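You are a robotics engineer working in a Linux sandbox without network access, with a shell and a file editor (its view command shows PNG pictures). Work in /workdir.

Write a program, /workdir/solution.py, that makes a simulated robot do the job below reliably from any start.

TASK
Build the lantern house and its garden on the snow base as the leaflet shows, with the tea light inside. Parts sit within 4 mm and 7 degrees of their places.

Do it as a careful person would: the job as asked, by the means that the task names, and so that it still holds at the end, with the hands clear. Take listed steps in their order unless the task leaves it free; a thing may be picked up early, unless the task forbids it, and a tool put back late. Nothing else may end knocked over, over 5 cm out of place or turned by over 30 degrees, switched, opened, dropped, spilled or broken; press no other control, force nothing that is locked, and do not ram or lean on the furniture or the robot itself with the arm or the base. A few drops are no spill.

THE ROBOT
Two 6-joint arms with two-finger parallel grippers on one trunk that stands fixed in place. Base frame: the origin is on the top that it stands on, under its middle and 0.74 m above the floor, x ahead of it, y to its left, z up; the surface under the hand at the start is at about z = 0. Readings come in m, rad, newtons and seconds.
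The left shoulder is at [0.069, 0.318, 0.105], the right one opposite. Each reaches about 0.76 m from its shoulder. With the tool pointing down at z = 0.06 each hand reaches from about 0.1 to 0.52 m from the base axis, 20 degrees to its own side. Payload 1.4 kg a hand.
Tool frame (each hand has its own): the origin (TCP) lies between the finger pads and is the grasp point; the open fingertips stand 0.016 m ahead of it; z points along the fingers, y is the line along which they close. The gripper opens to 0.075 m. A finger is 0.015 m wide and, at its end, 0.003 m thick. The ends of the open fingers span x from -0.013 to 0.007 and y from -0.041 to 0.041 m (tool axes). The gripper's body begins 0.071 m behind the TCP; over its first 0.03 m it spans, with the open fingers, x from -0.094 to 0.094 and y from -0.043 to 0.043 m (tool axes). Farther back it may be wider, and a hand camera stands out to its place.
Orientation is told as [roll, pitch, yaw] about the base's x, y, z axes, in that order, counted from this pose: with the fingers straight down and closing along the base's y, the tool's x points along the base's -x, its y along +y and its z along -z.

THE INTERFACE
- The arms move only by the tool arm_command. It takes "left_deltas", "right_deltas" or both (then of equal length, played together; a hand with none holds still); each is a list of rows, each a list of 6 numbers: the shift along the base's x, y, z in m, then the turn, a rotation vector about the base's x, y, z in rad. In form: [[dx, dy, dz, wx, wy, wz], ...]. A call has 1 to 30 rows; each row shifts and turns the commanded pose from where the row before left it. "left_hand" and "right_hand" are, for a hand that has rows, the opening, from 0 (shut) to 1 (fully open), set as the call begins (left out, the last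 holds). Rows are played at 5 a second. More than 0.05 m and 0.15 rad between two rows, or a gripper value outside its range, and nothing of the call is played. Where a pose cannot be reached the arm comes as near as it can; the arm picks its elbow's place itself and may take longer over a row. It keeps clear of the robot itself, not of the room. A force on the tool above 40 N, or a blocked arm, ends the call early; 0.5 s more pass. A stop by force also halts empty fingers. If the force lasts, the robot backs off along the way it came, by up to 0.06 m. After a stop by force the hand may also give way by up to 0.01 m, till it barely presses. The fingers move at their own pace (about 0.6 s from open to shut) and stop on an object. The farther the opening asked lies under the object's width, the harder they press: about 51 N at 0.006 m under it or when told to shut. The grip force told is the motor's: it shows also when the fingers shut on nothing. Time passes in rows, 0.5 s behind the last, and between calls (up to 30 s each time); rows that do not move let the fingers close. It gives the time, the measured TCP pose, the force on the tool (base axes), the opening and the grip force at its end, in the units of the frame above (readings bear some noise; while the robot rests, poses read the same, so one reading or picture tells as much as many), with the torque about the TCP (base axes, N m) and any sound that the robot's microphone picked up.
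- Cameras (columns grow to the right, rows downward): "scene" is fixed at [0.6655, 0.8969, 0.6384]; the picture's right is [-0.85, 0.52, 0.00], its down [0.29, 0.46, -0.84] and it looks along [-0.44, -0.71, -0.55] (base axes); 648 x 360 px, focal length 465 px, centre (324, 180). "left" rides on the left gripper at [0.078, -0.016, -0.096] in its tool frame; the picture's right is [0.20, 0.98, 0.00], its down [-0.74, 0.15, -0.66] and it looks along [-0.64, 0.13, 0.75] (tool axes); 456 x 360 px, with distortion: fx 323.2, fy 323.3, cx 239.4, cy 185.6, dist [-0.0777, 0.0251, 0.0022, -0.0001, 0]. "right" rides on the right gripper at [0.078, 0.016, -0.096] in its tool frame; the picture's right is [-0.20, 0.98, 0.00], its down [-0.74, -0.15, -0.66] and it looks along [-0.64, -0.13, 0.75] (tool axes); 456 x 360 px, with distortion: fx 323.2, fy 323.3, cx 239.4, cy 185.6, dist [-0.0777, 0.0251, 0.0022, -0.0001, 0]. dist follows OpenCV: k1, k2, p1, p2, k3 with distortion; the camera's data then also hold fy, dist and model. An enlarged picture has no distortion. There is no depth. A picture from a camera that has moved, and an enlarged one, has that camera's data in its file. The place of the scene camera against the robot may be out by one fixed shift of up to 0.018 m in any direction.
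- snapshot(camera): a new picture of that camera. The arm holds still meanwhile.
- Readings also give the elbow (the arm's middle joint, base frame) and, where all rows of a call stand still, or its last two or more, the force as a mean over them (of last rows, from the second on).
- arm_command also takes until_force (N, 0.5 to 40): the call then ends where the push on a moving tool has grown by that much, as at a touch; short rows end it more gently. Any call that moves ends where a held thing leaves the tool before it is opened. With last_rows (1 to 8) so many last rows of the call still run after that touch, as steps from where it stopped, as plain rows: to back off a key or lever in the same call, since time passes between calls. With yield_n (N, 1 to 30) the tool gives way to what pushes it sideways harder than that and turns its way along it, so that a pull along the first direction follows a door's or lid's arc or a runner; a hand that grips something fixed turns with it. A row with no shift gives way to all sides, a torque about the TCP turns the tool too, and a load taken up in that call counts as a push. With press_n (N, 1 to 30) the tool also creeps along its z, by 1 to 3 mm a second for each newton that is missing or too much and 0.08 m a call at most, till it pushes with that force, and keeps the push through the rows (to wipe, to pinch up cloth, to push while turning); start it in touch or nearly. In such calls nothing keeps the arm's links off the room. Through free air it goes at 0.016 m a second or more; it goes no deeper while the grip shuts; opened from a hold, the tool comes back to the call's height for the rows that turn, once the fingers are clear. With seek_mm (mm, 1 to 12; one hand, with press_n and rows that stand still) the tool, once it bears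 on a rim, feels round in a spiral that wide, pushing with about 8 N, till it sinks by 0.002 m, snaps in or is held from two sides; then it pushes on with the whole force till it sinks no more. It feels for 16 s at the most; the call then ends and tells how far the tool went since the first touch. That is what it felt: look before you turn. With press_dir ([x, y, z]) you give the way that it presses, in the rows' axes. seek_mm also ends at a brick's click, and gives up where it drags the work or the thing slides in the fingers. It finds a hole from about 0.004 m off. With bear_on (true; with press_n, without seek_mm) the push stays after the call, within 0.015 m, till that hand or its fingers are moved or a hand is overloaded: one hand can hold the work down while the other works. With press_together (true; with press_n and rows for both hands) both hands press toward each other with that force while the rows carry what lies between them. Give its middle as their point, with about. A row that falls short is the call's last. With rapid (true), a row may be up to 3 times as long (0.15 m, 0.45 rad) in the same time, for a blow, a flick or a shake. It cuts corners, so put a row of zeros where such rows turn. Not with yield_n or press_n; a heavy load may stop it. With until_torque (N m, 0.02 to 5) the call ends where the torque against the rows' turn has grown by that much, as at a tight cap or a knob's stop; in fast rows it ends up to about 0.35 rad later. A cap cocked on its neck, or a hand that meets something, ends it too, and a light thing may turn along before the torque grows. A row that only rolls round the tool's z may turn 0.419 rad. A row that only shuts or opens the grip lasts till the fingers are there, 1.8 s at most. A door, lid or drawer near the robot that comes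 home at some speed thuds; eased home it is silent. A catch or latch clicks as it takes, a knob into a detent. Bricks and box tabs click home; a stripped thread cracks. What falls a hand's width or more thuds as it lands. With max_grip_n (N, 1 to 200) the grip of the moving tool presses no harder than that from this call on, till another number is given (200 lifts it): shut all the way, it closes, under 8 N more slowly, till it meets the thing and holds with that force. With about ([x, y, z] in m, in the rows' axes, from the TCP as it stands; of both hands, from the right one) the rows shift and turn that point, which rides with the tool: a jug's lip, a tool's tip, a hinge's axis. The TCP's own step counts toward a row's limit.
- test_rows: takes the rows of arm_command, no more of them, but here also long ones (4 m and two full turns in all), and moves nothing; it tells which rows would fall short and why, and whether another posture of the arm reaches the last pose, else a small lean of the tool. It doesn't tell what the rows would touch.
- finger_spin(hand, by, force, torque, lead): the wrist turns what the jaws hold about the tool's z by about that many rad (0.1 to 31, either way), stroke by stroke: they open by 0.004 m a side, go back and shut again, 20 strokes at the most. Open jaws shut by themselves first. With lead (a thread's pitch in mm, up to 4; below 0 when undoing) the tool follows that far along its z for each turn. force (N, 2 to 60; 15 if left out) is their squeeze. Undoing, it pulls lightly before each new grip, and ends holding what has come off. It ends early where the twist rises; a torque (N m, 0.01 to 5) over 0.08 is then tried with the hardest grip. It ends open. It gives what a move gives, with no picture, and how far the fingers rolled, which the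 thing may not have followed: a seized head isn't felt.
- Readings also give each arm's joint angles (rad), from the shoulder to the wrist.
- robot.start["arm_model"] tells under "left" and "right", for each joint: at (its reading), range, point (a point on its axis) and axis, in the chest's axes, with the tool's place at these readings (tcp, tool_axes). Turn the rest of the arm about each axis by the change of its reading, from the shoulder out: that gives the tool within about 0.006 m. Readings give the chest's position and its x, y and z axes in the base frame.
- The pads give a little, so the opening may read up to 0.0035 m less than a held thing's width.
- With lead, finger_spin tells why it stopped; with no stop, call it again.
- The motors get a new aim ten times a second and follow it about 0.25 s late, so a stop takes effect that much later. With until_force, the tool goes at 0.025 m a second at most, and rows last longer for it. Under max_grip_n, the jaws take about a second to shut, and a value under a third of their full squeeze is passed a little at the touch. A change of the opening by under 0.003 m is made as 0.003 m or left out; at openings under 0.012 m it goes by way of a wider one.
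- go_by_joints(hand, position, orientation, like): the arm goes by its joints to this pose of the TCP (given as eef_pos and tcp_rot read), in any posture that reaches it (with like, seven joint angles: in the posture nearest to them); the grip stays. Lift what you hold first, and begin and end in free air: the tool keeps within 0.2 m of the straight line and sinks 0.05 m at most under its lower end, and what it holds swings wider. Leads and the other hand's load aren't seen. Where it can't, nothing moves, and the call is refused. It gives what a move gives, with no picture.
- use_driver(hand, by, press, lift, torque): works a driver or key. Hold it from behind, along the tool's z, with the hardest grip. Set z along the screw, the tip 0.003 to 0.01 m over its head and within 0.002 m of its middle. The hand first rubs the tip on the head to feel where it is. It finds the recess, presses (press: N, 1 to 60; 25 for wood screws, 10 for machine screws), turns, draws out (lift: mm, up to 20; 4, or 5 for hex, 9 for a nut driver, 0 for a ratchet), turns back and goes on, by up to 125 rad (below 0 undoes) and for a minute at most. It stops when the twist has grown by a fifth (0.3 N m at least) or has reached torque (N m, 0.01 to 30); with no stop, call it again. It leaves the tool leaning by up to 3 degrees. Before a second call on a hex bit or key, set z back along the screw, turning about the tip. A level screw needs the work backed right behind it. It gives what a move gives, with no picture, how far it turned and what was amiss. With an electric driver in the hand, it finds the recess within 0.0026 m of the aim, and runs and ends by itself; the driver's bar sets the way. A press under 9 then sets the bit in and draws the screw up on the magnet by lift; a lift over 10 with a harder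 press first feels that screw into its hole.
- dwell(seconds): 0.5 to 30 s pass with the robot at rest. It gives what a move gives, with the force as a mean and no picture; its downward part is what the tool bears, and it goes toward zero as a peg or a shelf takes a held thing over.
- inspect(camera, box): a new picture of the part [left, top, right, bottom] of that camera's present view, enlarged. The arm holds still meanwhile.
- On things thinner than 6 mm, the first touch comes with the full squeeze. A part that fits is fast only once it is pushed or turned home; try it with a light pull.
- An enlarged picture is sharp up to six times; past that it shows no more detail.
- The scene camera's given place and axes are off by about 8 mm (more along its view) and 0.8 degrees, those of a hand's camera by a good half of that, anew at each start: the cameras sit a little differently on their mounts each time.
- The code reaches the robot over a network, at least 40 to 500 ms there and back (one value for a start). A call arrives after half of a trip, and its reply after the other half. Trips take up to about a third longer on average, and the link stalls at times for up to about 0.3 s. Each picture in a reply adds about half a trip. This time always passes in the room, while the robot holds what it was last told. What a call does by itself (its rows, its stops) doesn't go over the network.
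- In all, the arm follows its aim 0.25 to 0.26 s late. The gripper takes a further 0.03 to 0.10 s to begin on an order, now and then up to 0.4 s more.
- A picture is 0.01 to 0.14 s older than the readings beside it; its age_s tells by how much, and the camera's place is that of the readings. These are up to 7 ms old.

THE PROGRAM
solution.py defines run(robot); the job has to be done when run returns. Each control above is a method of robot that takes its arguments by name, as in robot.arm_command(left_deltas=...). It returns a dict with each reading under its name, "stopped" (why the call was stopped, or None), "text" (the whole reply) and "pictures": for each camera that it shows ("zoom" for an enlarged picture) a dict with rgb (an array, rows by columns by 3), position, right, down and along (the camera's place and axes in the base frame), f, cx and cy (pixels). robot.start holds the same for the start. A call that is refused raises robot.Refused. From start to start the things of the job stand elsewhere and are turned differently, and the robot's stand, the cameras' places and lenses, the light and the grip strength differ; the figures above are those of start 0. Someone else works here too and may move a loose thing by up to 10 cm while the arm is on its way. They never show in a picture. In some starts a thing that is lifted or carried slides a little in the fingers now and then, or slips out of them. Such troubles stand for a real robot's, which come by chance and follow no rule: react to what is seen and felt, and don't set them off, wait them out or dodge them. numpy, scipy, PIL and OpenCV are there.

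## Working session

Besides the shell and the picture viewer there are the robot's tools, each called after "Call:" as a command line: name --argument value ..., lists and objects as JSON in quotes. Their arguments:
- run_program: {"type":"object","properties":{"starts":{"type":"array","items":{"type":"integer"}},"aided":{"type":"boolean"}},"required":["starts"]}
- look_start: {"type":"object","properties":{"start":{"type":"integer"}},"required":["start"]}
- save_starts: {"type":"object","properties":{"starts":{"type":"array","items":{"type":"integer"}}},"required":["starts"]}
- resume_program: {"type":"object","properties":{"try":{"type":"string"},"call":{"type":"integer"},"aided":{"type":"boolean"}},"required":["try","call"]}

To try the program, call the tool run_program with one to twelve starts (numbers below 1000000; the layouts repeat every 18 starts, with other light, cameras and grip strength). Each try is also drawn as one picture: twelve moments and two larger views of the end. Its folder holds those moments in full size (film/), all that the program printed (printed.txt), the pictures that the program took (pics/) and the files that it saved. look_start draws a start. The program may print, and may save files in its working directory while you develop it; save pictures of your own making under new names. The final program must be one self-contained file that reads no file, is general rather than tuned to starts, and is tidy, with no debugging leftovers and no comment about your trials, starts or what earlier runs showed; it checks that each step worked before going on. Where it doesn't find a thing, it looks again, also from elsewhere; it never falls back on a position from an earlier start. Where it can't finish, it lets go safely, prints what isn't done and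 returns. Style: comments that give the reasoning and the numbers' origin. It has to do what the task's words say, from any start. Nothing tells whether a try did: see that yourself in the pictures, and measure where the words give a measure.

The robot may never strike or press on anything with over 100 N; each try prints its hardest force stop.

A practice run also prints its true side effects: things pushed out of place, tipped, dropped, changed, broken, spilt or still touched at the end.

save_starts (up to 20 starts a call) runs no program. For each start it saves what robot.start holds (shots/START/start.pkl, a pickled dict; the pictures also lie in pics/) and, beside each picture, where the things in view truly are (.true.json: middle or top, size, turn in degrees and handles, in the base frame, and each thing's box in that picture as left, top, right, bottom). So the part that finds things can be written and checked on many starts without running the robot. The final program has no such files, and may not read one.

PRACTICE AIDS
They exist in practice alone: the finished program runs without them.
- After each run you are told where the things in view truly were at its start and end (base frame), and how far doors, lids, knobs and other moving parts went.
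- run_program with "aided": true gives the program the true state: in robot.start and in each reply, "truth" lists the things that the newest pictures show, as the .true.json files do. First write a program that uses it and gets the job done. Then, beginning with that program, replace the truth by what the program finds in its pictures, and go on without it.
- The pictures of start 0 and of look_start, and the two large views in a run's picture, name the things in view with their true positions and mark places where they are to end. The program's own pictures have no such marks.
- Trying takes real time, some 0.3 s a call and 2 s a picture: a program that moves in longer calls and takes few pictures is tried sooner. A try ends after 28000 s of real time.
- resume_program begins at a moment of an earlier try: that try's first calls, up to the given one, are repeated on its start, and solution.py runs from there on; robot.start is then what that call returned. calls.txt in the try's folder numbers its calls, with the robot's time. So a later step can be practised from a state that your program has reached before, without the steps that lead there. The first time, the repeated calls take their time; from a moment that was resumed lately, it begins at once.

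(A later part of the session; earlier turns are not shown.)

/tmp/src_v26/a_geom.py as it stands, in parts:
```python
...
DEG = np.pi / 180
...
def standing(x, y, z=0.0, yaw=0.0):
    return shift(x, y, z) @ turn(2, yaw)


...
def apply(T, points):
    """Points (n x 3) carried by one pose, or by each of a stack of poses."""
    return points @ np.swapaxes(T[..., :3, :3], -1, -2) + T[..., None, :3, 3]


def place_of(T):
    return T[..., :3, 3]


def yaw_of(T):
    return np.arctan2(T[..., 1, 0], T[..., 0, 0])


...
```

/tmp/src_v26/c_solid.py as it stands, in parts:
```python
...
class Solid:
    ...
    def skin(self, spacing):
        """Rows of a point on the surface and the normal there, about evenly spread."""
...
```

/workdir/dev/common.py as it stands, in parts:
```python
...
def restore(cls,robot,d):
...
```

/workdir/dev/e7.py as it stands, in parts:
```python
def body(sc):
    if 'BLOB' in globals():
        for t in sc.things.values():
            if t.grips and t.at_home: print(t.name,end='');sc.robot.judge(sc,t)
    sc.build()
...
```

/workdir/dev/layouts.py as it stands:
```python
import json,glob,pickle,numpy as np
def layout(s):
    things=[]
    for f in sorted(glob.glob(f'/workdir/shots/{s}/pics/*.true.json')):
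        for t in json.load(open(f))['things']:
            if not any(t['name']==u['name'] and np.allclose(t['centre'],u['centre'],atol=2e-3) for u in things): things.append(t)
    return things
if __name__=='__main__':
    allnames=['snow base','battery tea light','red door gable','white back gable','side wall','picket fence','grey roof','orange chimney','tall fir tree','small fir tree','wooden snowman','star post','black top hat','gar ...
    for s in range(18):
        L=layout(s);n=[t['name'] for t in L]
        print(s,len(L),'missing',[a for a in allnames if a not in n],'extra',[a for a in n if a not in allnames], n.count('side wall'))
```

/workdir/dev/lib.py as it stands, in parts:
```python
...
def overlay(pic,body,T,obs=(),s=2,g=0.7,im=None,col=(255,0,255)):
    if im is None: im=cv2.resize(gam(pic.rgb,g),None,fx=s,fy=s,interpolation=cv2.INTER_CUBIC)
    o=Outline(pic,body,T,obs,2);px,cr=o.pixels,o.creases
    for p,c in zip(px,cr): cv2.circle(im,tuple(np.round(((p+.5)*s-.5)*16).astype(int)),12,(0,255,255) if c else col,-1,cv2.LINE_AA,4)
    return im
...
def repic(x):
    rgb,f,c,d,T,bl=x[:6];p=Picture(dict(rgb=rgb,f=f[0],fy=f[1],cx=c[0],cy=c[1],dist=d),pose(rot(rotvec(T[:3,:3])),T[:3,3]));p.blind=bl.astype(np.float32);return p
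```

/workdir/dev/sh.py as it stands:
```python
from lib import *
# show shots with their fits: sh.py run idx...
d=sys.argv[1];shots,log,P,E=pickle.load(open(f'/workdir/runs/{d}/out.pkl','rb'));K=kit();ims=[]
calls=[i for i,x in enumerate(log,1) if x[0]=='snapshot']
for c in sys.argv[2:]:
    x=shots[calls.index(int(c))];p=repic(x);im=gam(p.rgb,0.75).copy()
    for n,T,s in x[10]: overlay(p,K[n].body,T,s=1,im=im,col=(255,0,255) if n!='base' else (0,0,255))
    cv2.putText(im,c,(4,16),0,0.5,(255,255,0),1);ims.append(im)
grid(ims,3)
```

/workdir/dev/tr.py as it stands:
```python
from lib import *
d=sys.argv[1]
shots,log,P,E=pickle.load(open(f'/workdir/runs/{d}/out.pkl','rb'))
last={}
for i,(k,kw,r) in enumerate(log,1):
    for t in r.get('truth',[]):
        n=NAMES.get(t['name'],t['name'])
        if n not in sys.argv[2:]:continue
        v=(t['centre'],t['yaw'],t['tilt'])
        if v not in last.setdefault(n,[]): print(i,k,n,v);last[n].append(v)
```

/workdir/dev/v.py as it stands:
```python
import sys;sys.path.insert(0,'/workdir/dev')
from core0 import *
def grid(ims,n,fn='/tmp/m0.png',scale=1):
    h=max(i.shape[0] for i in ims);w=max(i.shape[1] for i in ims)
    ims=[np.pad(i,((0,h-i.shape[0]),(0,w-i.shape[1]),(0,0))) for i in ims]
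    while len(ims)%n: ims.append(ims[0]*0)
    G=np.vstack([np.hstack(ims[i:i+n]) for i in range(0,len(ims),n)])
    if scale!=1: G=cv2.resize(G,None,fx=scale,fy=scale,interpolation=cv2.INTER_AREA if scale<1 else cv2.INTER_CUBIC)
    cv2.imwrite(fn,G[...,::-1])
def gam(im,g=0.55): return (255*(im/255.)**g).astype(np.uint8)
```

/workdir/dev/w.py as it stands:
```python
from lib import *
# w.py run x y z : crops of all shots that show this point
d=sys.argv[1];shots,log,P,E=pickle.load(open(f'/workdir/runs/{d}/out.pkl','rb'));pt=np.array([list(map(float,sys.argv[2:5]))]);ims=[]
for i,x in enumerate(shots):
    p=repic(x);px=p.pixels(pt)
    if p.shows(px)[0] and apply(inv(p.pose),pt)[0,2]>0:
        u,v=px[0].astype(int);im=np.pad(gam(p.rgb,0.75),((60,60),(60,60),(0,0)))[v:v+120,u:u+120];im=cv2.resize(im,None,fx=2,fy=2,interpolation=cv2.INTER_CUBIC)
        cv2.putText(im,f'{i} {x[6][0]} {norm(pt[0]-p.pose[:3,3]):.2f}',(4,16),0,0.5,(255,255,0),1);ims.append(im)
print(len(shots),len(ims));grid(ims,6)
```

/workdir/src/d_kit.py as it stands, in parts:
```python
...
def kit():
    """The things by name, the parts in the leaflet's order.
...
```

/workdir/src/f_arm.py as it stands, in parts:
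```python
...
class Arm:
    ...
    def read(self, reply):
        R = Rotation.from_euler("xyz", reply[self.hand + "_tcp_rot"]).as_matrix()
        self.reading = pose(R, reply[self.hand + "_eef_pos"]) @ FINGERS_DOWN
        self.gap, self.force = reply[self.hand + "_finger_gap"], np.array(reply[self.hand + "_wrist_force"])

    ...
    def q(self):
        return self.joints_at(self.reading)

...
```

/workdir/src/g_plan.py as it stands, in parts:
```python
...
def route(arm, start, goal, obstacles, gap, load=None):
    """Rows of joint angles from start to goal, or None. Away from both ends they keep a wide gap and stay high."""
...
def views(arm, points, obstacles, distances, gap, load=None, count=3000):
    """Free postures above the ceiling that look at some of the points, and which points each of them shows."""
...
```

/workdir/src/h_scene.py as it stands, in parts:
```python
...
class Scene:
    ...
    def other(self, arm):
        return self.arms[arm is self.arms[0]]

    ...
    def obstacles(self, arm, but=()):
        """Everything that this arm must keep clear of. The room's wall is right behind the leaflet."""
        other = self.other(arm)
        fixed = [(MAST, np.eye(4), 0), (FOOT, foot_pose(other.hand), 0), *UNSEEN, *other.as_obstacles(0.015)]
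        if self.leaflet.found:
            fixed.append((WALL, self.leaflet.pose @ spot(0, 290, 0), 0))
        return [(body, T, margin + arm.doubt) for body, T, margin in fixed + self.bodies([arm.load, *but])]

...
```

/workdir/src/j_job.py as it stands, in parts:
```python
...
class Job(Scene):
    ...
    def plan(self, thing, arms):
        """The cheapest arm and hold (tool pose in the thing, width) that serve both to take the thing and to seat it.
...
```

```bash
cd /workdir; cut -c1-150 runs/029_start21/printed.txt | awk '/mark roof/,/mark tall tree/' | grep -v "^     on"
```

```text
# mark roof 245
  plan left 3.1 0 -20 
   track roof  0.91 279 [-2.2  2.7 -2.9] [0.3 0.2 0. ]
  plan left 3.1 0 -30 
   track roof  0.89 197 [-0.4 -0.4  0.1] [ 0.2 -0.   0.1]
  grip [-0.2  0.1  0.3 -0.3  0.  -0.2] gap 17.4 18.0
   track base WIDE 0.24 14 [-1.2  3.1  0.5] [ 0.2 -0.3 -1. ]
the base is not where it was; trying again
   track base  0.82 650 [1.5 0.7 4.7] [ 0.3 -0.1  0.1]
   track base  0.23 13 [-2.5 -0.2 -0.8] [-0.1  0.   0.2]
the base is not where it was; trying again
   track base  0.84 627 [-0.7  0.  -0.4] [ 0.1 -0.   0. ]
   track roof  0.87 166 [ 3.1 -0.3  4.6] [-0.3  2.1 -0.6]
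   track roof  0.86 164 [0. 0. 0.] [ 0.  0. -0.]
   track roof  0.87 166 [ 0.  0. -0.] [-0.  0. -0.]
# mark over roof 271
   track roof  0.84 161 [-0.1  0.   0.1] [ 0.4  0.5 -0.2]
   dab [0. 0. 0.] [ 0.4  2.8 12.1] [-0.5  1.7  4.5]
   track roof WIDE 0.49 107 [ 7.3  6.2 -0.8] [ 1.5 -2.2  0.4]
   sits True [ 0.9 -7.7 -0.9 -2.7  0.   0.4]
   track roof WIDE 0.97 304 [-19.3  -5.9   7.1] [-7.4 10.5 -0.5]
   sits True [ 7.2  2.7  5.7 10.1  0.1 -0.1]
  plan left 2.9 0 -30 
   track roof  0.95 284 [-2.   2.  -3.3] [0.5 0.7 0.3]
  plan left 2.9 0 -30 
   track roof  0.94 232 [ 0.1 -2.4 -0.1] [-0.1 -0.3 -0.1]
  grip [ 0.6  0.5  0.9 -0.2  0.1 -0.3] gap 17.4 18.0
   track base  0.22 14 [-1.3  0.2 -0.6] [-0.1  0.1  0.2]
the base is not where it was; trying again
   track base  0.92 677 [-1.8  0.7 -0.3] [-0.1  0.1  0.2]
   track base  0.21 15 [-1.   0.9 -1.1] [-0.1 -0.1 -0.9]
the base is not where it was; trying again
   track base  0.88 685 [1.4 0.  0.4] [ 0.1 -0.  -0.1]
   track roof  0.81 157 [ 0.8 -0.3  1.2] [-0.2  2.1 -0.5]
# mark over roof 303
   track roof  0.82 160 [ 0.1  0.  -0.1] [-0.  0. -0.]
   dab [0. 0. 0.] [ 0.8 -0.3  3.4] [ 1.6 -0.4  5.9]
   track roof  0.97 219 [-1.1  1.1  2.1] [-1.   0.1  1.6]
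   sits True [ 0.1  2.   2.  -0.8  0.6  1.6]
  plan left 2.9 0 -20 
   track roof  0.94 236 [1.1 2.7 2. ] [-0.2  0.   1.4]
  plan left 2.7 0 -15 
   track roof  0.96 233 [-1.1 -1.6  0.4] [-0.9  0.4  0.1]
  grip [ 0.7 -0.3 -0.8 -0.3  0.1 -0.3] gap 17.4 18.0
   track base  0.61 47 [-0.7 -0.  -2.8] [-0.   0.3 -0. ]
   track roof  0.81 166 [ 0.3 -0.2  5.6] [-0.2  0.8 -0.6]
# mark over roof 325
   track base  0.9 81 [ 0.5  0.1 -0.5] [ 0.2 -0.1  0.1]
   track roof  0.81 167 [-0.   0.   0.1] [ 0.  -0.1 -0. ]
   dab [0. 0. 0.] [-1.2 -0.8  0.8] [ 0.9 -0.6  2. ]
   track base  0.92 54 [ 0.5 -0.8  0.5] [-0.1 -0.   0. ]
   track roof  0.92 207 [-0.9 -0.2  0.2] [-0.1 -0.3 -0.1]
   sits True [-1.1 -0.2  0.2 -0.1 -0.3 -0.1]
  TRUE [-0. -1.  1.] foot 0.073 tilt 0 yaw -90 base [0.3, 0.04] -90.0
# mark chimney 336
  plan left 1.7 0 -30 
   track chimney  0.91 90 [ 2.9 -6.6  0.6] [-0.1  0.2  0. ]
  plan left 1.7 0 -30 
   track chimney  0.59 49 [ 0.1 -0.5  0.1] [ 0.  0. -0.]
  grip [-0.   0.4 -0.1 -0.2  0.  -0.4] gap 19.4 20.8
   track base  0.68 13 [ 1.7 -0.5  0.4] [-0.  -0.1  0.2]
   track roof  0.95 121 [ 0.5 -0.5  0.1] [-0.  -0.3  0.1]
   track chimney  0.69 54 [-0.9  0.   0.6] [ 0.4 -0.5 -0. ]
# mark over chimney 347
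   track base WIDE 0.67 14 [ 4.9 -1.4  0.2] [-0.  -0.   0.1]
   track roof  0.92 120 [-0.5 -0.7  0.2] [0.  0.  0.1]
   track chimney  0.72 57 [0.  0.  0.1] [-0.  -0.1  0. ]
   dab [-0.1  0.1  0. ] [ 0.6 -0.5 -1.4] [-0.3  0.1  1.3]
   track base WIDE 0.65 13 [ 0.1 -2.9  0.1] [-0.  -0.  -0.3]
   track roof  0.94 122 [ 0.  -0.2 -0. ] [-0.1 -0.2 -0. ]
   track chimney  0.72 57 [-0.  0.  0.] [-0.  -0.1  0. ]
   dab [-0.1  0.1 -1. ] [ 0.9  0.1 -1.2] [-0.6  0.1  1.6]
   track base  0.63 12 [ 0.  -1.   0.3] [-0.  -0.  -0.1]
   track roof  0.85 110 [ 0.4  0.1 -0.2] [-0.  0.  0.]
   track chimney  0.71 57 [-0.   0.1  0. ] [-0.  -0.1  0. ]
   dab [ 1.  -1.3 -1. ] [ 0.5 -1.3 -6.6] [-0.9  0.9 -1.2]
   track base WIDE 0.24 9 [ -9.5 -27.8   1.1] [-0.1  0.  -0. ]
the base is not where it was; trying again
   track base  0.85 402 [-0.  -0.3  2.2] [-0.1 -0.1 -0.1]
   track base WIDE 0.59 10 [ 1.7 -5.   0.2] [-0.  -0.  -0.2]
   track roof  0.93 112 [-1.3 -0.5 -1.9] [-0.  -0.  -0.2]
   track chimney  0.7 57 [-0.1  0.  -0.2] [-0.6 -0.1  0. ]
# mark over chimney 369
   track base WIDE 0.23 14 [ -6.9 -24.8   1.1] [-0.2  0.  -0.2]
the base is not where it was; trying again
   track base  0.9 433 [ 0.9 -0.9  0.1] [-0.2  0.  -0. ]
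   track base  0.9 278 [-2.7 -0.7 -1.1] [ 0.1 -0.4  0.2]
   track chimney  0.72 57 [ 0.2 -0.1  0.1] [ 0.3 -0.1 -0. ]
# mark over chimney 378
   track base  0.89 283 [ 0.9 -0.1 -0. ] [-0.1 -0.1 -0. ]
   track chimney  0.76 57 [ 0. -0. -0.] [-0. -0.  0.]
   dab [-0.  -0.1 -0. ] [-0.3 -2.3 -2.3] [-0.7 -0.8  1. ]
   dab [ 0.7  1.3 -1.8] [ 1.6  1.5 -2.5] [-0.9  1.4  1.1]
   dab [ 0.4  1.4 -1.9] [-0.3  1.9 -2.1] [ 0.1 -0.5  2.5]
   dab [ 0.5  0.6 -1.9] [ 0.1  0.  -2.3] [-0.4 -0.3  2.6]
   dab [ 1.3  2.3 -2. ] [ 1.7  3.4 -5.4] [ 0.  -1.1 -0.1]
   track base  0.88 277 [-0.4 -0.  -0.3] [ 0.  -0.   0.1]
   track chimney WIDE 0.7 39 [ 1.9 -0.2 -2.7] [ 0.  -1.7  0.1]
   home [-0.2 -0.4  1.1] [ 0.4 -0.3  3.2]
   track base  0.93 359 [ 0.1 -0.2  0.7] [ 0.1 -0.1  0.1]
   track chimney  0.72 58 [ 0.1  0.4 -0.3] [-0.5 -0.3  0. ]
   sits True [-0.1  0.6 -0.3 -0.5 -0.3  0. ]
  plan left 1.5 0 -25 
   track base  0.77 319 [-1.2 -0.2  0.6] [-0.3  0.1 -0.6]
   track chimney  0.76 55 [-0.1  0.2 -0.9] [ 0.2 -0.   0. ]
  plan left 1.4 0 -25 
   track chimney  0.86 63 [-0.   0.9 -0.9] [-0.1 -0.1 -0. ]
  grip [ 0.8 -0.3  0.3 -0.2  0.2 -0.6] gap 19.7 20.8
   track base  0.4 20 [ 0.7  2.8 -0.6] [ 0.1 -0.   0.3]
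the base is not where it was; trying again
   track base  0.79 231 [ 1.8  1.4 -0.7] [ 0.2 -0.   0.3]
   track base  0.74 17 [-0.9  0.8 -0.3] [ 0.   0.  -0.1]
   track roof  0.94 125 [1.  0.4 0.1] [-0.   0.2  0. ]
   track chimney WIDE 0.78 59 [-1.8 -0.   0.9] [ 0.7 -2.4 -0.4]
# mark over chimney 411
   track base  0.77 23 [-0.4  1.5 -0.4] [0.1 0.  0.1]
   track roof  0.94 134 [ 0.3  1.  -0.1] [0.2 0.1 0.2]
   track chimney  0.79 60 [-0.  0.  0.] [-0. -0.  0.]
   dab [-0.  0.  0.] [-1.7 -0.6 -6.1] [ 0.7 -1.   0.7]
   track base  0.65 20 [-0.   1.2 -0.3] [ 0.1 -0.  -0.2]
   track roof  0.93 125 [-0.2 -0.4  0.1] [ 0.2 -0.  -0. ]
   track chimney WIDE 0.71 41 [ 0.2 -0.  -0.3] [-0.1  0.5  0.1]
   home [0.3 0.5 0.4] [0.1 0.3 4.1]
   track base  0.73 24 [-0.2  0.7 -0.2] [ 0.  0. -0.]
   track roof  0.94 124 [ 0.7 -0.   0.3] [-0.1 -0.1 -0.1]
   track chimney  0.86 67 [0.3 0.3 0. ] [-0.4 -0.   0. ]
   sits True [-0.2  0.5  0.  -0.2 -0.3  0. ]
  TRUE [-1. -1.  2.] foot 0.141 tilt 0 yaw 46 base [0.3, 0.04] -90.0
# mark tall tree 423
```

```bash
cd /workdir/dev; python - <<'E'
import pickle
shots,log,P,E=pickle.load(open('/workdir/runs/029_start21/out.pkl','rb'))
calls=[i for i,x in enumerate(log,1) if x[0]=='snapshot']
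print([ (c,s[6][0]) for c,s in zip(calls,shots) if 244<c<425 or 585<c<645])
E
cut -c1-150 ../runs/029_start21/printed.txt | awk '/mark star/,/mark over star 676/' | grep -v "^     on" | head -60
```

```text
[(245, 'l'), (247, 'l'), (250, 'l'), (257, 'l'), (260, 'r'), (262, 'l'), (265, 'r'), (267, 'l'), (269, 'l'), (271, 'l'), (274, 'l'), (279, 'l'), (282, 'l'), (284, 'l'), (287, 'l'), (293, 'l'), (296, 'r'), (298, 'l'), (301, 'r'), (303, 'l'), (306, 'l'), (311, 'l'), (315, 'l'), (318, 'l'), (325, 'l'), (331, 'l'), (336, 'l'), (338, 'l'), (341, 'l'), (347, 'l'), (351, 'l'), (355, 'l'), (359, 'l'), (363, 'l'), (367, 'r'), (369, 'l'), (372, 'l'), (376, 'r'), (378, 'l'), (382, 'l'), (390, 'l'), (394, 'l'), (397, 'l'), (400, 'l'), (406, 'l'), (409, 'r'), (411, 'l'), (415, 'l'), (419, 'l'), (423, 'l'), (588, 'r'), (590, 'r'), (593, 'r'), (599, 'r'), (605, 'r'), (618, 'r'), (630, 'r'), (639, 'r'), (642, 'r')]
# mark star 588
  plan right 3.7 0 -25 
   track garden block  0.78 153 [-1.  -0.5 -1.8] [-0.2 -0.   0.1]
   track star  0.87 124 [ 0.3  1.1 -0.6] [ 0.  -0.1 -0.6]
  plan right 3.5 0 -25 
   track star  0.74 102 [-0.2  1.3 -0.1] [-0.1  0.  -0.3]
  grip [-0.7  0.8  0.1 -0.4  0.  -0.3] gap 8.4 9.0
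   track base  0.72 21 [1.5 1.8 0.6] [ 0. -0. -0.]
   track star  0.76 74 [-1.1 -0.  -0.2] [ 0.3 -0.1  0.1]
# mark over star 599
   track base  0.42 21 [ 4.7 10.4  2. ] [ 0.  -0.  -0.1]
   track star  0.71 22 [-0.1  0.  -0. ] [-0. -0.  0.]
   dab [ 0.1 -0.   0. ] [ 3.   0.1 -3.5] [-0.3 -0.6 -0.6]
   dab [-1.6  0.2 -3. ] [ 0.1 -0.6 -3.9] [-2.3 -3.6 -1.9]
   dab [-1.9  0.3 -3.3] [-3.   0.1 -4. ] [-0.3 -2.3  1.3]
   dab [-1.6  0.2 -3.3] [-0.5  0.3 -3.6] [0.4 0.9 1.6]
   dab [-1.9  0.3 -3.4] [-2.2 -0.5 -3.8] [-0.9 -1.5 -0.5]
   dab [-1.9  1.  -3.4] [-2.1  0.9 -3.9] [-1.7 -1.2  0.4]
   track base WIDE 0.55 6 [  0.1 -10.2  -0.3] [-0.  -0.   0.1]
   track star  0.76 54 [-0.  0.  0.] [-0.1 -0.   0. ]
   dab [-1.2 -1.3 -3.4] [-1.2 -2.  -4.1] [-0.7 -0.4  1.2]
   dab [-1.6  1.1 -3.4] [-1.1  0.9 -3.9] [-0.3  1.6  2.5]
   dab [-2.8  1.4 -3.4] [-1.4  0.9 -4. ] [-0.8 -1.8  0.8]
   dab [-3.3  1.3 -3.5] [-2.3  2.1 -4. ] [-1.3 -1.5  1.8]
   dab [-3.8  0.6 -3.5] [-4.2  1.9 -4.1] [-0.4  0.8  3.8]
   dab [-3.8  0.  -3.5] [-4.6 -0.5 -3.9] [0.4 1.6 2.8]
   track base WIDE 0.18 2 [ 1.5 -6.9 -0.3] [-0.  -0.   1.2]
   track star  0.82 41 [-0.1 -0.  -0. ] [ 0. -0. -0.]
   dab [-1.7 -0.8 -3.5] [-1.2 -1.1 -3.9] [-0.5  0.5  2.1]
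   dab [-3.6  0.1 -3.5] [-3.3 -0.3 -3.8] [-0.5 -0.5 -0.9]
   dab [ 1.   0.5 -3.5] [ 0.4 -0.1 -3.6] [1.  0.1 1.1]
   dab [-3.6  0.6 -3.5] [-3.2  0.3 -4.1] [-0.6 -1.   0.5]
   dab [-1.3  2.1 -3.5] [-1.7  1.7 -4. ] [-0.6 -0.8  0.6]
   dab [ 2.1  0.6 -3.5] [ 2.6  0.7 -3.9] [-0.6 -0.7  0.4]
the star does not go into its place; trying again
   track base WIDE 0.62 16 [ 2.9 -9.9 -0.2] [-0.  -0.   0.1]
   track star  0.79 77 [-0.1 -0.1 -0.2] [-0.1  0.1  0. ]
# mark over star 639
   track base WIDE 0.76 19 [ -0.1 -10.3  -0.4] [-0.   0.  -0.1]
   track star  0.77 55 [-0. -0. -0.] [-0.1 -0.   0. ]
   dab [-0.1  0.1 -0. ] [ 2.4 -1.  -3.7] [ 0.1 -1.6 -0.8]
   dab [-1.5  0.4 -3.3] [-1.2  1.2 -3.8] [ 0.1 -0.3  2.3]
   dab [-1.9  0.  -3.4] [-0.9 -0.1 -4.1] [-3.1 -3.6 -1.5]
   dab [-2.4  0.1 -3.5] [-3.3 -1.6 -3.8] [-0.6 -1.5  0.6]
   dab [-2.4  0.1 -3.5] [-3.1  0.2 -3.9] [ 0.  -0.4  0.6]
   dab [-1.9  0.  -3.5] [-2.8  1.2 -4.1] [1.2 0.8 1.2]
   track base WIDE 0.44 4 [ 0.1 -8.5 -0.3] [-0.  -0.   1.1]
   track star  0.85 44 [-0.1 -0.  -0. ] [ 0. -0.  0.]
   dab [-1.9 -0.2 -3.5] [-1.1 -0.3 -3.9] [-0.2 -1.2  0.1]
   dab [-2.  -0.2 -3.5] [-1.3 -1.4 -3.7] [-1.  -1.5 -1. ]
   dab [-2.   0.1 -3.5] [-2.6  0.4 -4. ] [-1.5 -1.1 -0.3]
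   dab [-0.   0.1 -3.5] [ 0.6  0.4 -4. ] [-0.8 -1.8 -0.7]
   dab [-1.4  0.7 -3.5] [-0.5  0.4 -4.1] [-2.3 -4.7 -0.9]
   dab [-3.7 -0.8 -3.6] [-4.1 -0.3 -4. ] [-1.5 -1.  -0.3]
   track base WIDE 0.58 7 [ 0.6 -9.6 -0.3] [-0.  -0.   0.2]
   track star  0.83 50 [-0.1 -0.  -0. ] [ 0.  0. -0.]
   dab [-0.6 -2.8 -3.6] [ 0.4 -3.7 -3.7] [-0.3  0.2  2.1]
   dab [-1.3 -2.9 -3.6] [-0.8 -3.  -3.9] [-0.4 -0.8  0.5]
   dab [-2.  -0.6 -3.5] [-2.  -0.5 -3.7] [0.9 0.9 2.5]
   dab [ 2.8  0.7 -3.5] [ 3.1 -0.2 -4. ] [-0.4  0.2  3.1]
```

```bash
cd /workdir/dev; python sh.py 029_start21 257 260 269 271 274 347 378 599 605
```

```text
(no output)
```

View /tmp/m0.png

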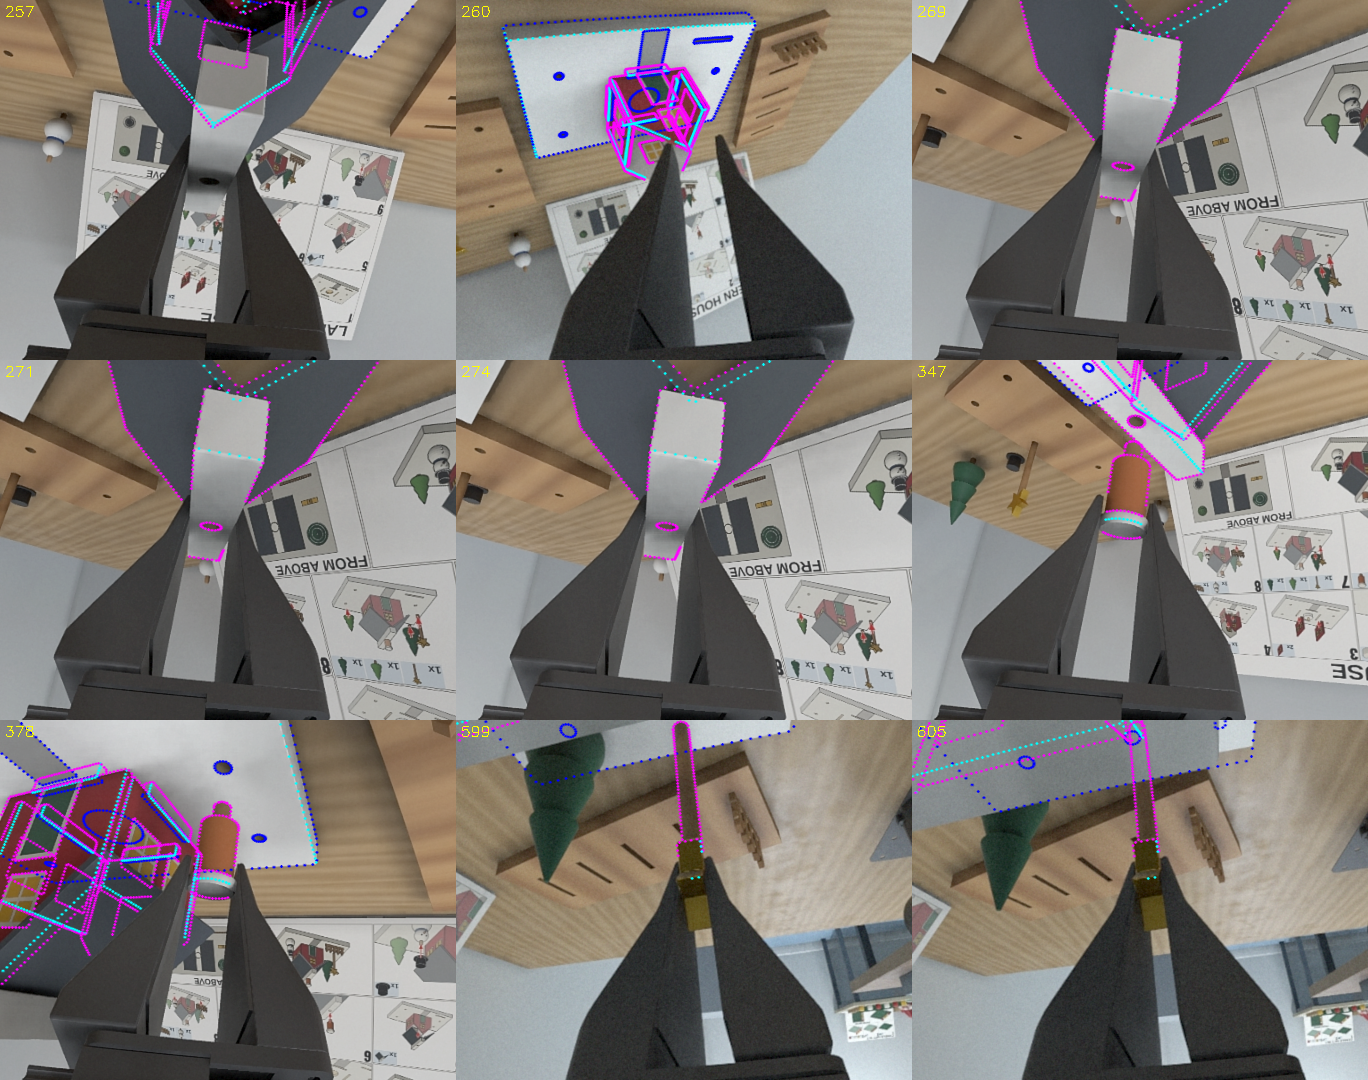

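```bash
cd /workdir/dev; python w.py 029_start22 0.563 -0.322 0.038; python - <<'E'
import pickle,glob
for d in sorted(glob.glob('/workdir/runs/0[12]*/out.pkl')):
    try: x=pickle.load(open(d,'rb'));log=x[1]
    except Exception as e: continue
    try:
        o=[(round(r[h+'_finger_gap']*1000,1),r[h+'_finger_force']) for k,kw,r in log if k=='arm_command' for h in('left','right') if kw.get(h+'_hand')==0]
    except Exception: continue
    if o: print(d[14:26],o[:7])
E
```

```text
53 10
013_start1/o [(35.9, 52.2)]
014_start1/o [(35.2, 52.2), (4.1, 53.2), (4.1, 53.4), (0.0, 39.9)]
018_start1/o [(35.9, 52.5), (4.1, 52.6)]
022_start1/o [(4.1, 53.4), (4.1, 53.0), (4.1, 53.2)]
023_start1/o [(4.1, 53.0), (17.4, 53.0), (19.2, 52.3)]
024_start1/o [(19.2, 52.9)]
026_start1/o [(36.3, 52.3), (4.1, 53.1), (4.1, 53.3), (4.1, 52.7), (4.1, 53.2), (17.4, 53.4), (19.2, 52.9)]
027_start1/o [(34.8, 49.6)]
028_start1/o [(41.8, 53.0), (30.7, 52.7), (34.4, 52.7), (4.1, 52.9), (17.0, 53.1)]
029_start21/ [(35.1, 56.2), (4.1, 59.2), (4.1, 58.9), (4.1, 58.8), (4.1, 58.6), (4.1, 58.5), (17.4, 58.5)]
029_start25/ [(31.2, 53.8)]
```

View /tmp/m0.png

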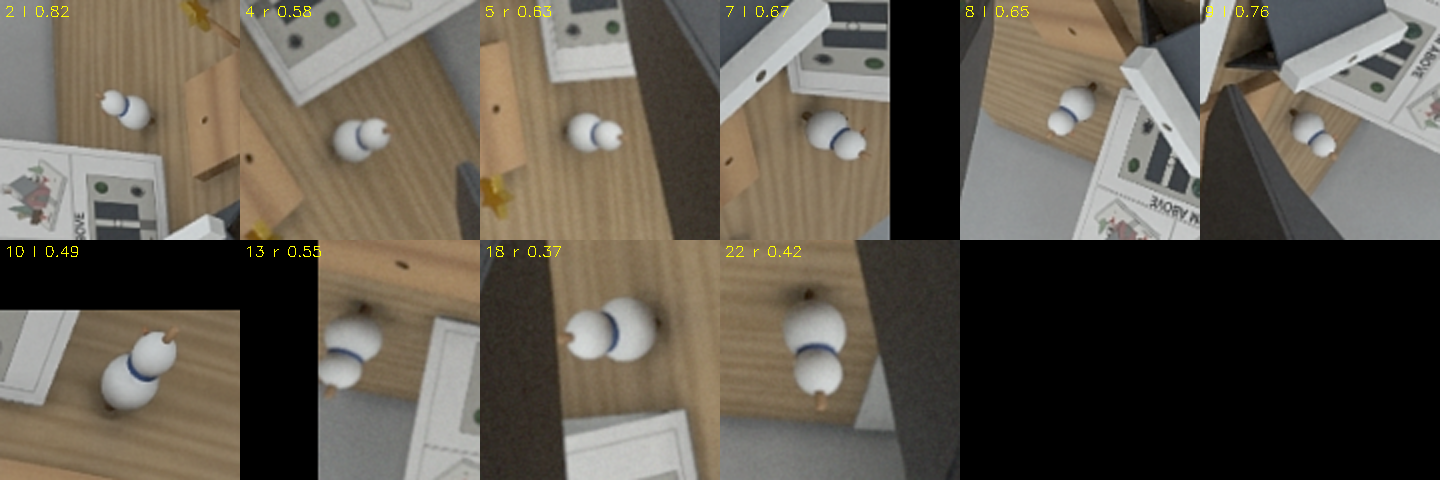

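```bash
cd /workdir/dev; cat off.py; python - <<'E'
from lib import *
shots,log,P,E=pickle.load(open('/workdir/runs/029_start22/out.pkl','rb'))
T=P['leaflet'];print(place_of(T),yaw_of(T)/DEG)
K=kit();ims=[]
for i in (1,2,4,5,7,22):
    p=repic(shots[i]);im=gam(p.rgb,0.75).copy();overlay(p,K['leaflet'].body,T,s=1,im=im);overlay(p,K['snowman'].body,standing(0.563,-0.322),s=1,im=im,col=(0,255,0));ims.append(im)
grid(ims,3)
E
```

```text
# rebuild a Scene from a saved survey
from lib import *
from fake import Fake
def rundir(n): return f'/workdir/runs/{"010" if n<9 else "011"}_start{n}'
def rebuild(n):
    shots,truth,B,L,E=pickle.load(open(rundir(n)+'/out.pkl','rb'))
    R=Fake(n);Shot.sight_fingers=lambda s:[];sc=Scene(R)
    for a,(e,m) in zip(sc.arms,E): a.errors,a.nominal_mount,a.doubt=e,m,0;a.reading=forward(a.hand,a.readings_of(sc.parking[a]))
    for x in shots:
        rgb,f,c,d,T,bl,hand,q,gap,reading=x;a=sc.arms[HANDS.index(hand)];C=reading@a.nominal_mount
        keep=a.reading;a.reading=reading
        s=Shot(a,dict(rgb=rgb,f=f[0],fy=f[1],cx=c[0],cy=c[1],dist=d,position=C[:3,3],right=C[:3,0],down=C[:3,1],along=C[:3,2]))
        if hasattr(sc,'robot_lumps'): s.robot_lumps=sc.robot_lumps()
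        a.reading=keep;sc.shots.append(s)
    sc.base.pose=B;sc.leaflet.pose=L
    P={}
    for t in truth:
        nm=NAMES.get(t['name'])
        if nm: P[nm]=t
    walls=sorted([t for t in truth if t['name']=='side wall'],key=lambda t:norm(np.array(t['centre'])-P['red gable']['centre']))
    P['right wall'],P['left wall']=walls[0],walls[-1]
    M=B@inv(standing(*P['base']['centre'][:2],0,P['base']['yaw']*DEG))
    return sc,{k:(apply(M,np.array([t['centre']]))[0],t['yaw']*DEG+yaw_of(M),t['tilt']) for k,t in P.items()}
def show(sc,ks,names=None,s=1.0,n=3):
    ims=[]
    for k in ks:
        im=cv2.resize(gam(sc.shots[k].rgb,0.8),None,fx=s,fy=s,interpolation=cv2.INTER_CUBIC)
        for t in sc.things.values():
            if t.found and (names is None or t.name in names): overlay(sc.shots[k],t.body,t.pose,s=s,im=im)
        ims.append(im)
    grid(ims,n)
if __name__=='__main__':
    sc,P=rebuild(int(sys.argv[1]));grid([cv2.resize(s.rgb.astype(np.uint8),(266,210),interpolation=cv2.INTER_AREA) for s in sc.shots],5)
def rebuild2(d,n):
    shots,log,P,E=pickle.load(open(f'/workdir/runs/{d}/out.pkl','rb'))
    R=Fake(n%18);Shot.sight_fingers=lambda s:[];sc=Job(R)
    for a,(e,m) in zip(sc.arms,E): a.errors,a.nominal_mount,a.doubt=e,m,0;a.reading=forward(a.hand,a.readings_of(sc.parking[a]))
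    for x in shots:
        rgb,f,c,d,T,bl,hand,q,gap,reading=x[:10];a=sc.arms[HANDS.index(hand)];C=reading@a.nominal_mount
        keep=a.reading;a.reading=reading;a.gap=gap
        s=Shot(a,dict(rgb=rgb,f=f[0],fy=f[1],cx=c[0],cy=c[1],dist=d,position=C[:3,3],right=C[:3,0],down=C[:3,1],along=C[:3,2]))
        fixed = [(MAST, np.eye(4))] + [(FOOT, foot_pose(hand)) for hand in HANDS]
        s.robot_lumps=[apply(T, lump) for body, T in fixed for lump in body.lumps]+a.lumps()+sc.other(a).lumps()
        a.reading=keep;sc.shots.append(s)
    for k,T in P.items(): sc.things[k].put(None,T)
    return sc
[ 0.6441 -0.1546 -0.0028] -92.02256492651937
```

View /tmp/m0.png

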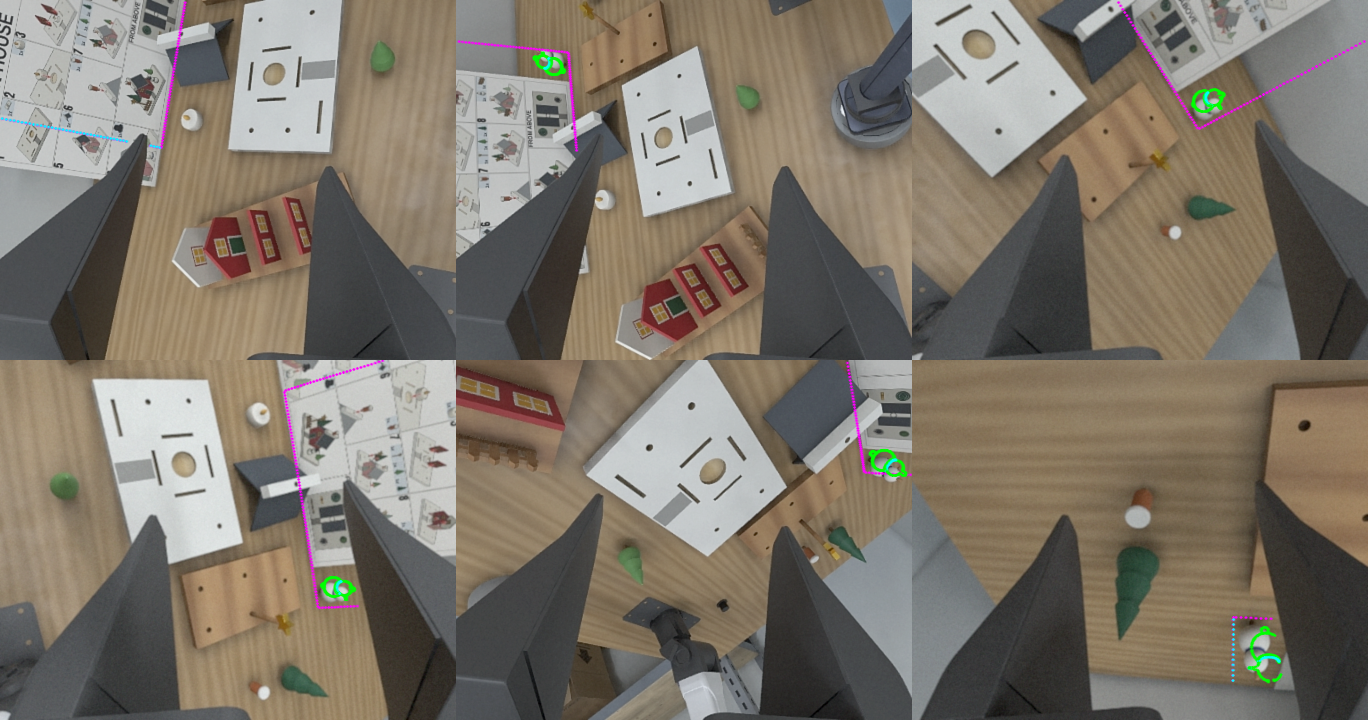

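```bash
cd /workdir/dev; cat fake.py; grep -n "inspect" *.py | head; cat > mk.py <<'E'
# restore a Job from a mark, with a robot that only follows commands
from lib import *
exec(open('/workdir/dev/common.py').read())
class Dummy:
    n=0;truth={}
def at_mark(run,label):
    d=pickle.load(open(f'/workdir/runs/{run}/marks.pkl','rb'))[label]
    return restore(Job,Dummy(),d)
E
python - <<'E'
from mk import *
for run in ('029_start20','029_start25'):
    sc=at_mark(run,'tea light');t=sc.things['tea light']
    arm,hold,w=sc.plan(t,sc.arms);print(arm.hand,arm.q,sc.other(arm).q,place_of(t.pose))
    points = apply(t.pose, t.body.skin[::len(t.body.skin) // 40 + 1, 0])
    for dist in ((0.2,0.3),(0.2,0.45)):
        t0=time.time();q,shown=views(arm,points,sc.obstacles(arm),dist,arm.gap,None,count=8000);print(dist,len(q),time.time()-t0,shown.mean(1).round(1)[:20])
        print([route(arm,arm.q,g,sc.obstacles(arm),arm.gap) is not None for g in q[:6]])
E
```

```text
# kinematic stand-in, no pictures
from lib import *
class Fake:
    def __init__(s,n):
        s.start=pickle.load(open(f'/workdir/shots/{n}/start.pkl','rb'));s.r=dict(s.start);s.rows=0
        s.T={h:pose(Rotation.from_euler('xyz',s.r[h+'_tcp_rot']).as_matrix(),s.r[h+'_eef_pos'])@FINGERS_DOWN for h in HANDS}
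    def arm_command(s,**kw):
        for h in HANDS:
            for row in kw.get(h+'_deltas',[]):
                assert norm(row[:3])<=0.05 and norm(row[3:])<=0.15,row
                s.T[h]=stepped(s.T[h],row);s.rows+=1
            if h+'_hand' in kw:s.r[h+'_finger_gap']=kw[h+'_hand']*0.075
            s.r[h+'_eef_pos']=s.T[h][:3,3];s.r[h+'_tcp_rot']=Rotation.from_matrix((s.T[h]@FINGERS_DOWN)[:3,:3]).as_euler('xyz')
        s.r['text']='';s.r['stopped']=None;return s.r
    def snapshot(s,camera):
        h=camera;st=s.start;M=inv(pose(Rotation.from_euler('xyz',st[h+'_tcp_rot']).as_matrix(),st[h+'_eef_pos'])@FINGERS_DOWN)@cam_T(st['pictures'][h]);C=s.T[h]@M
        return dict(pictures={h:{**st['pictures'][h],'position':C[:3,3],'right':C[:3,0],'down':C[:3,1],'along':C[:3,2]}})
if __name__=='__main__':
  for n in(0,8,5,16):
    R=Fake(n);t=time.time();sc=Scene(R);P=true_poses(layout(n));sc.first_sweep();sc.base.pose=P['base'];sc.leaflet.pose=P['leaflet']
    def sb(shot): sc.sightings.append(type('S',(),dict(arm=shot.arm,q=shot.q))())
    sc.sight_base=sb;print(n,len(sc.sightings),len(sc.shots),R.rows,round(time.time()-t,1))
    for a in sc.arms: sc.calibrate_arm(a);print(a.hand,len(sc.sighted(a)),R.rows,round(time.time()-t,1),[round(float(norm(place_of(s.pose)-place_of(P['base']))),2) for s in sc.shots[-4:]])
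    for k in range(3): sc.look_around(sc.table_points(),sc.shots)
    print([s.arm.hand for s in sc.shots[-3:]],R.rows,round(time.time()-t,1))
e1.py:13:        rr=robot.inspect(camera='scene',box=[int(c[0]-130),int(min(c[1]-90,180)),int(c[0]+130),int(min(c[1]+90,360))])
e2.py:18:            rr=robot.inspect(camera='scene',box=[int(c[0]-140),int(max(0,c[1]-100)),int(c[0]+140),int(min(c[1]+100,360))])
e4.py:37:            z=robot.inspect(camera=h,box=[int(max(0,c[0]-r)),int(max(0,c[1]-r)),int(min(456,c[0]+r)),int(min(360,c[1]+r))])['pictures']['zoom']
e5.py:8:        r=robot.inspect(camera=A.h,box=box) if box else robot.snapshot(camera=A.h)
m3.py:2:import inspect
m3.py:6:    par={k:v.default for k,v in inspect.signature(f).parameters.items()};par.update(kw)
m4.py:21:    par={k:v.default for k,v in inspect.signature(fingers).parameters.items()};free=[k for k in par if k!='gap'];x0=np.array([par[k] for k in free],float);x=x0.copy()
old_solution_e5.py:385:        r=robot.inspect(camera=A.h,box=box) if box else robot.snapshot(camera=A.h)
  plan left 4.2 0 10 
left [ 0.0015 -0.2605  0.7681  0.3423  1.5703 -0.001 ] [ 1.5279 -0.1997  1.9077  1.3372  1.6158  0.3415] [ 0.1431  0.2497 -0.0003]
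(0.2, 0.3) 0 0.027773141860961914 []
[]
(0.2, 0.45) 0 0.01940774917602539 []
[]
  plan right 2.6 0 0 
right [-0.3934 -0.8921  2.2438  1.4326  1.5135  1.7247] [ 0.0042 -0.2528  0.7578  0.3463  1.5564  0.0071] [ 0.1463 -0.3902 -0.0003]
(0.2, 0.3) 0 0.05386495590209961 []
[]
(0.2, 0.45) 0 0.0364837646484375 []
[]
```

```bash
cd /workdir; ls runs/*/pics/*zoom*.json 2>/dev/null | awk -F/ '{print $2}' | uniq -c; f=$(ls runs/004*/pics/*zoom*.json runs/005*/pics/*zoom*.json 2>/dev/null| head -3); for x in $f; do echo $x; cat $x | tr -d ' \n' | cut -c1-700; echo; python -c "
from PIL import Image;print(Image.open('${x%.json}.png').size)"; done; grep -h inspect runs/004*/calls.txt runs/005*/calls.txt | head -4 | cut -c1-200; sed -n 30,42p dev/e4.py; cd dev; python tr.py 029_start21 wall | cut -c1-120 | head -40
```

```text
      7 002_start0
     18 003_start11
     20 003_start12
     18 003_start26
     20 003_start8
     10 004_start2
      4 005_start13
     28 007_start14
     22 007_start8
      4 008_start0
      5 008_start1
      5 008_start3
      5 008_start5
      2 019_start1
      3 020_start1
runs/004_start2/pics/007_zoom.json
{"position":[0.6415,0.7999,0.7831],"right":[-0.8542,0.52,0.0],"down":[0.3776,0.6202,-0.6876],"along":[-0.3576,-0.5874,-0.726],"f":962.5,"cx":86.0,"cy":22.0,"age_s":0.116}

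(648, 360)
runs/004_start2/pics/010_zoom.json
{"position":[0.6415,0.7999,0.7831],"right":[-0.8542,0.52,0.0],"down":[0.3776,0.6202,-0.6876],"along":[-0.3576,-0.5874,-0.726],"f":962.5,"cx":86.0,"cy":24.0,"age_s":0.104}

(648, 360)
runs/004_start2/pics/014_zoom.json
{"position":[0.6415,0.7999,0.7831],"right":[-0.8542,0.52,0.0],"down":[0.3776,0.6202,-0.6876],"along":[-0.3576,-0.5874,-0.726],"f":962.5,"cx":86.0,"cy":26.0,"age_s":0.11}

(648, 360)
6 7.7 s inspect
9 11.5 s inspect
12 15.4 s inspect
15 19.2 s inspect
            if not best: print('none',x['name'],elev);continue
            _,h,T,d=best;done.append(d)
            if cur and cur!=h: arms[cur].goto(arms[cur].home)
            cur=h;A=arms[h]
            if A.goto(T,hold=2) is None: continue
            p=robot.snapshot(camera=h)['pictures'][h]
            c=proj(p,P);r=max(x['size'])*0.55*p['f']/dist+24
            z=robot.inspect(camera=h,box=[int(max(0,c[0]-r)),int(max(0,c[1]-r)),int(min(456,c[0]+r)),int(min(360,c[1]+r))])['pictures']['zoom']
            out.append(dict(x=x,h=h,p=p,z=z,e=e))
    pickle.dump(out,open('out.pkl','wb'))
```

```bash
cd /workdir; cut -c1-150 runs/029_start21/printed.txt | awk '/mark right wall/,/mark red gable/'
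```

```text
# mark right wall 102
  plan right 13.0 0 -60 
   track rack  0.87 579 [ 1.7 -0.6 -0.9] [ 0.1  0.  -0.1]
   track right wall  0.97 191 [-0.4 -0.4 -0.5] [-0.5  0.6 -0.5]
no hold on the right wall; trying again
  plan left 6.0 0 -50 
   track rack  0.89 677 [-4.9  2.5  0.9] [ 0.6 -0.1 -0. ]
   track right wall  0.91 179 [0.2 0.2 0. ] [0.7 0.  0.5]
  plan left 1.2 0 -5 
   track right wall  0.71 139 [0.3 0.5 0.1] [-0.  -0.5 -0.1]
  grip [-0.1 -0.3  0.2  0.2  0.   0.2] gap 4.1 5.0
   track base  0.95 405 [-1.9  2.4 -2.6] [ 0.8  0.3 -0.1]
   track right wall  0.58 75 [ 1.  -0.6  0.6] [-0.6 -0.  -0.5]
# mark over right wall 116
   track base  0.97 382 [0.6 0.4 0.2] [0.1 0.1 0.3]
   track right wall WIDE 0.61 81 [1.  0.8 1.2] [-0.1 -1.9 -1.4]
   dab [ 0. -0. -0.] [ 0.2 -0.9  4.5] [ 0.5 -0.2  3.4]
   dab [-2.1 -0.3  4.5] [-2.1 -0.5 -0.5] [ 0.9 -1.9  1. ]
     on [-1.8 -0.  -4.5] [-1.5  0.2  0.3]
     on [-1.9 -0.3 -4.9] [-0.6  0.9  0.9]
   track base  0.93 400 [-1.  -0.7 -0.3] [ 0.1  0.1 -0.1]
   track right wall  0.9 74 [-0.  -0.   0.1] [-0. -0.  0.]
   home [1.  1.  0.3] [-0.6  0.9  0.9]
   track base  0.87 545 [1.4 0.4 1. ] [-0.1 -0.1  0.1]
   track right wall WIDE 0.69 166 [ 2.5 -0.7  4.1] [-0.5 -2.9 -0.4]
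   sits True [ 0.6 -0.3  4.1 -0.4 -2.9 -0.3]
   track base  0.75 542 [ 1.4 -0.2  1. ] [-0.2 -0.3  0.4]
   track right wall  0.71 170 [-0.6  0.9 -0.7] [ 0.6 -0.1  0.6]
   sits True [-0.   0.2  3.4  0.1 -2.9  0.3]
  plan left 1.4 0 -15 
   track base  0.81 682 [-0.3 -0.4  1.2] [-0.  -0.1 -0.3]
   track right wall  0.75 179 [ 0.8 -0.5  0.2] [-0.1  0.  -0.6]
  plan left 1.4 0 -15 
   track right wall  0.69 165 [-0.5  1.9 -0.2] [ 0.9 -0.1  0.3]
  grip [ 0.5  0.2  0.5  0.1  0.1 -0. ] gap 4.1 5.0
   track base  0.91 346 [ 0.1  1.5 -2.6] [0.3 0.3 0.1]
   track right wall WIDE 0.56 76 [ 1.1  0.5 -0.3] [-0.5  5.1 -2.2]
# mark over right wall 144
   track base  0.85 333 [-0.2 -0.7  0.7] [ 0.3 -0.1  0.3]
   track right wall  0.58 79 [-0.1 -0.  -0. ] [ 0. -0. -0.]
   dab [-0.2 -0.   0.1] [ 0.3 -0.3  3.1] [-1.1  0.5  2.6]
   dab [-2.  -0.   3.2] [-1.9 -0.1  3.2] [-0.9  0.4  1.7]
   dab [-2.5 -0.   3.3] [-1.8  0.3  3.2] [ 0.4 -0.1  2.9]
   dab [-3.1  0.   3.4] [-4.   0.3  2.2] [ 0.  -0.8  1.7]
   dab [-2.4 -1.   3.3] [-2.5 -1.4  5.3] [ 1.  -0.5  3.9]
   dab [-2.6  0.6  3.3] [-1.9  0.6  3.1] [0.1 0.2 3.5]
   track base  0.84 332 [-0.1 -0.1 -0. ] [0.1 0.1 0.1]
   track right wall  0.57 77 [-0.1  0.   0. ] [-0.1 -0.   0. ]
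   dab [-1.  -0.5  3.3] [-0.1  0.6  3.6] [-1.   1.1  2.2]
   dab [-3.1  0.   3.4] [-3.5  0.7  2.2] [ 0.2 -0.3 -0.1]
   dab [-1.7 -1.6  3.3] [-2.3 -2.   5.5] [-1.2  1.2  2.8]
   dab [-1.1 -0.7  3.3] [-0.2  0.4  3.3] [-1.2  0.2  1. ]
   dab [-2.7 -0.6  3.3] [-2.7 -1.3  5.7] [0.5 0.3 2.8]
   dab [-1.1 -0.7  3.3] [-1.6 -1.4  5.3] [ 1.  -0.7  4.5]
   track base  0.85 346 [0.2 0.1 0.1] [-0. -0.  0.]
   track right wall  0.54 73 [-0.  0.  0.] [ 0. -0. -0.]
   dab [-2.5  0.8  3.4] [-3.4  1.1  5.1] [-0.3  1.   1.8]
   dab [-0.4  1.9  3.4] [-0.9  2.4  5.2] [ 0.5 -1.4  3. ]
   dab [-3.5 -0.6  3.4] [-4.2 -0.1  2.1] [-0.9  0.2  0.7]
   dab [-1.1 -0.5  3.3] [-0.5 -1.6  5.4] [ 1.  -0.6  2.9]
   dab [-1.5 -3.7  3.3] [-0.9 -3.3  5. ] [-0.3  1.   2.1]
   dab [-2.   1.   3.3] [-2.3  0.1  3.5] [-1.1  0.2  0.3]
the right wall does not go into its place; trying again
   track base  0.9 333 [ 0.2  0.2 -0.4] [-0.2  0.  -0.2]
   track right wall  0.51 70 [ 0.1 -0.1 -0.1] [0.2 0.  0.1]
# mark over right wall 179
   track base  0.85 328 [-0.5 -0.3  0.2] [ 0.2 -0.   0.2]
   track right wall  0.53 72 [-0.1  0.   0. ] [-0.2 -0.  -0. ]
   dab [0.2 0.1 0.1] [0.  0.4 3.6] [-0.6  1.4  1.6]
   dab [-2.5 -0.3  3.7] [-3.9  0.5 -1.4] [-1.6  1.4 -0.3]
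     on [-4.  -0.1 -3.7] [-0.6  0.   2.8]
   track base  0.84 350 [-0.9 -0.7 -0.2] [ 0.  -0.1 -0.2]
   track right wall  0.81 55 [-0.  -0.1  0. ] [-0.  0.  0.]
   home [-0.7  1.1  2. ] [-0.6  0.   2.8]
   track base  0.88 494 [0.2 0.1 0.9] [-0.  -0.1 -0.1]
   track right wall  0.95 138 [0.1 0.3 0.1] [ 0.3 -0.2 -0. ]
   sits True [-0.   0.1  0.1  0.3 -0.2 -0. ]
  TRUE [1. 0. 0.] foot 0.011 tilt 1 yaw 0 base [0.3, 0.04] -90.0
# mark red gable 190
```

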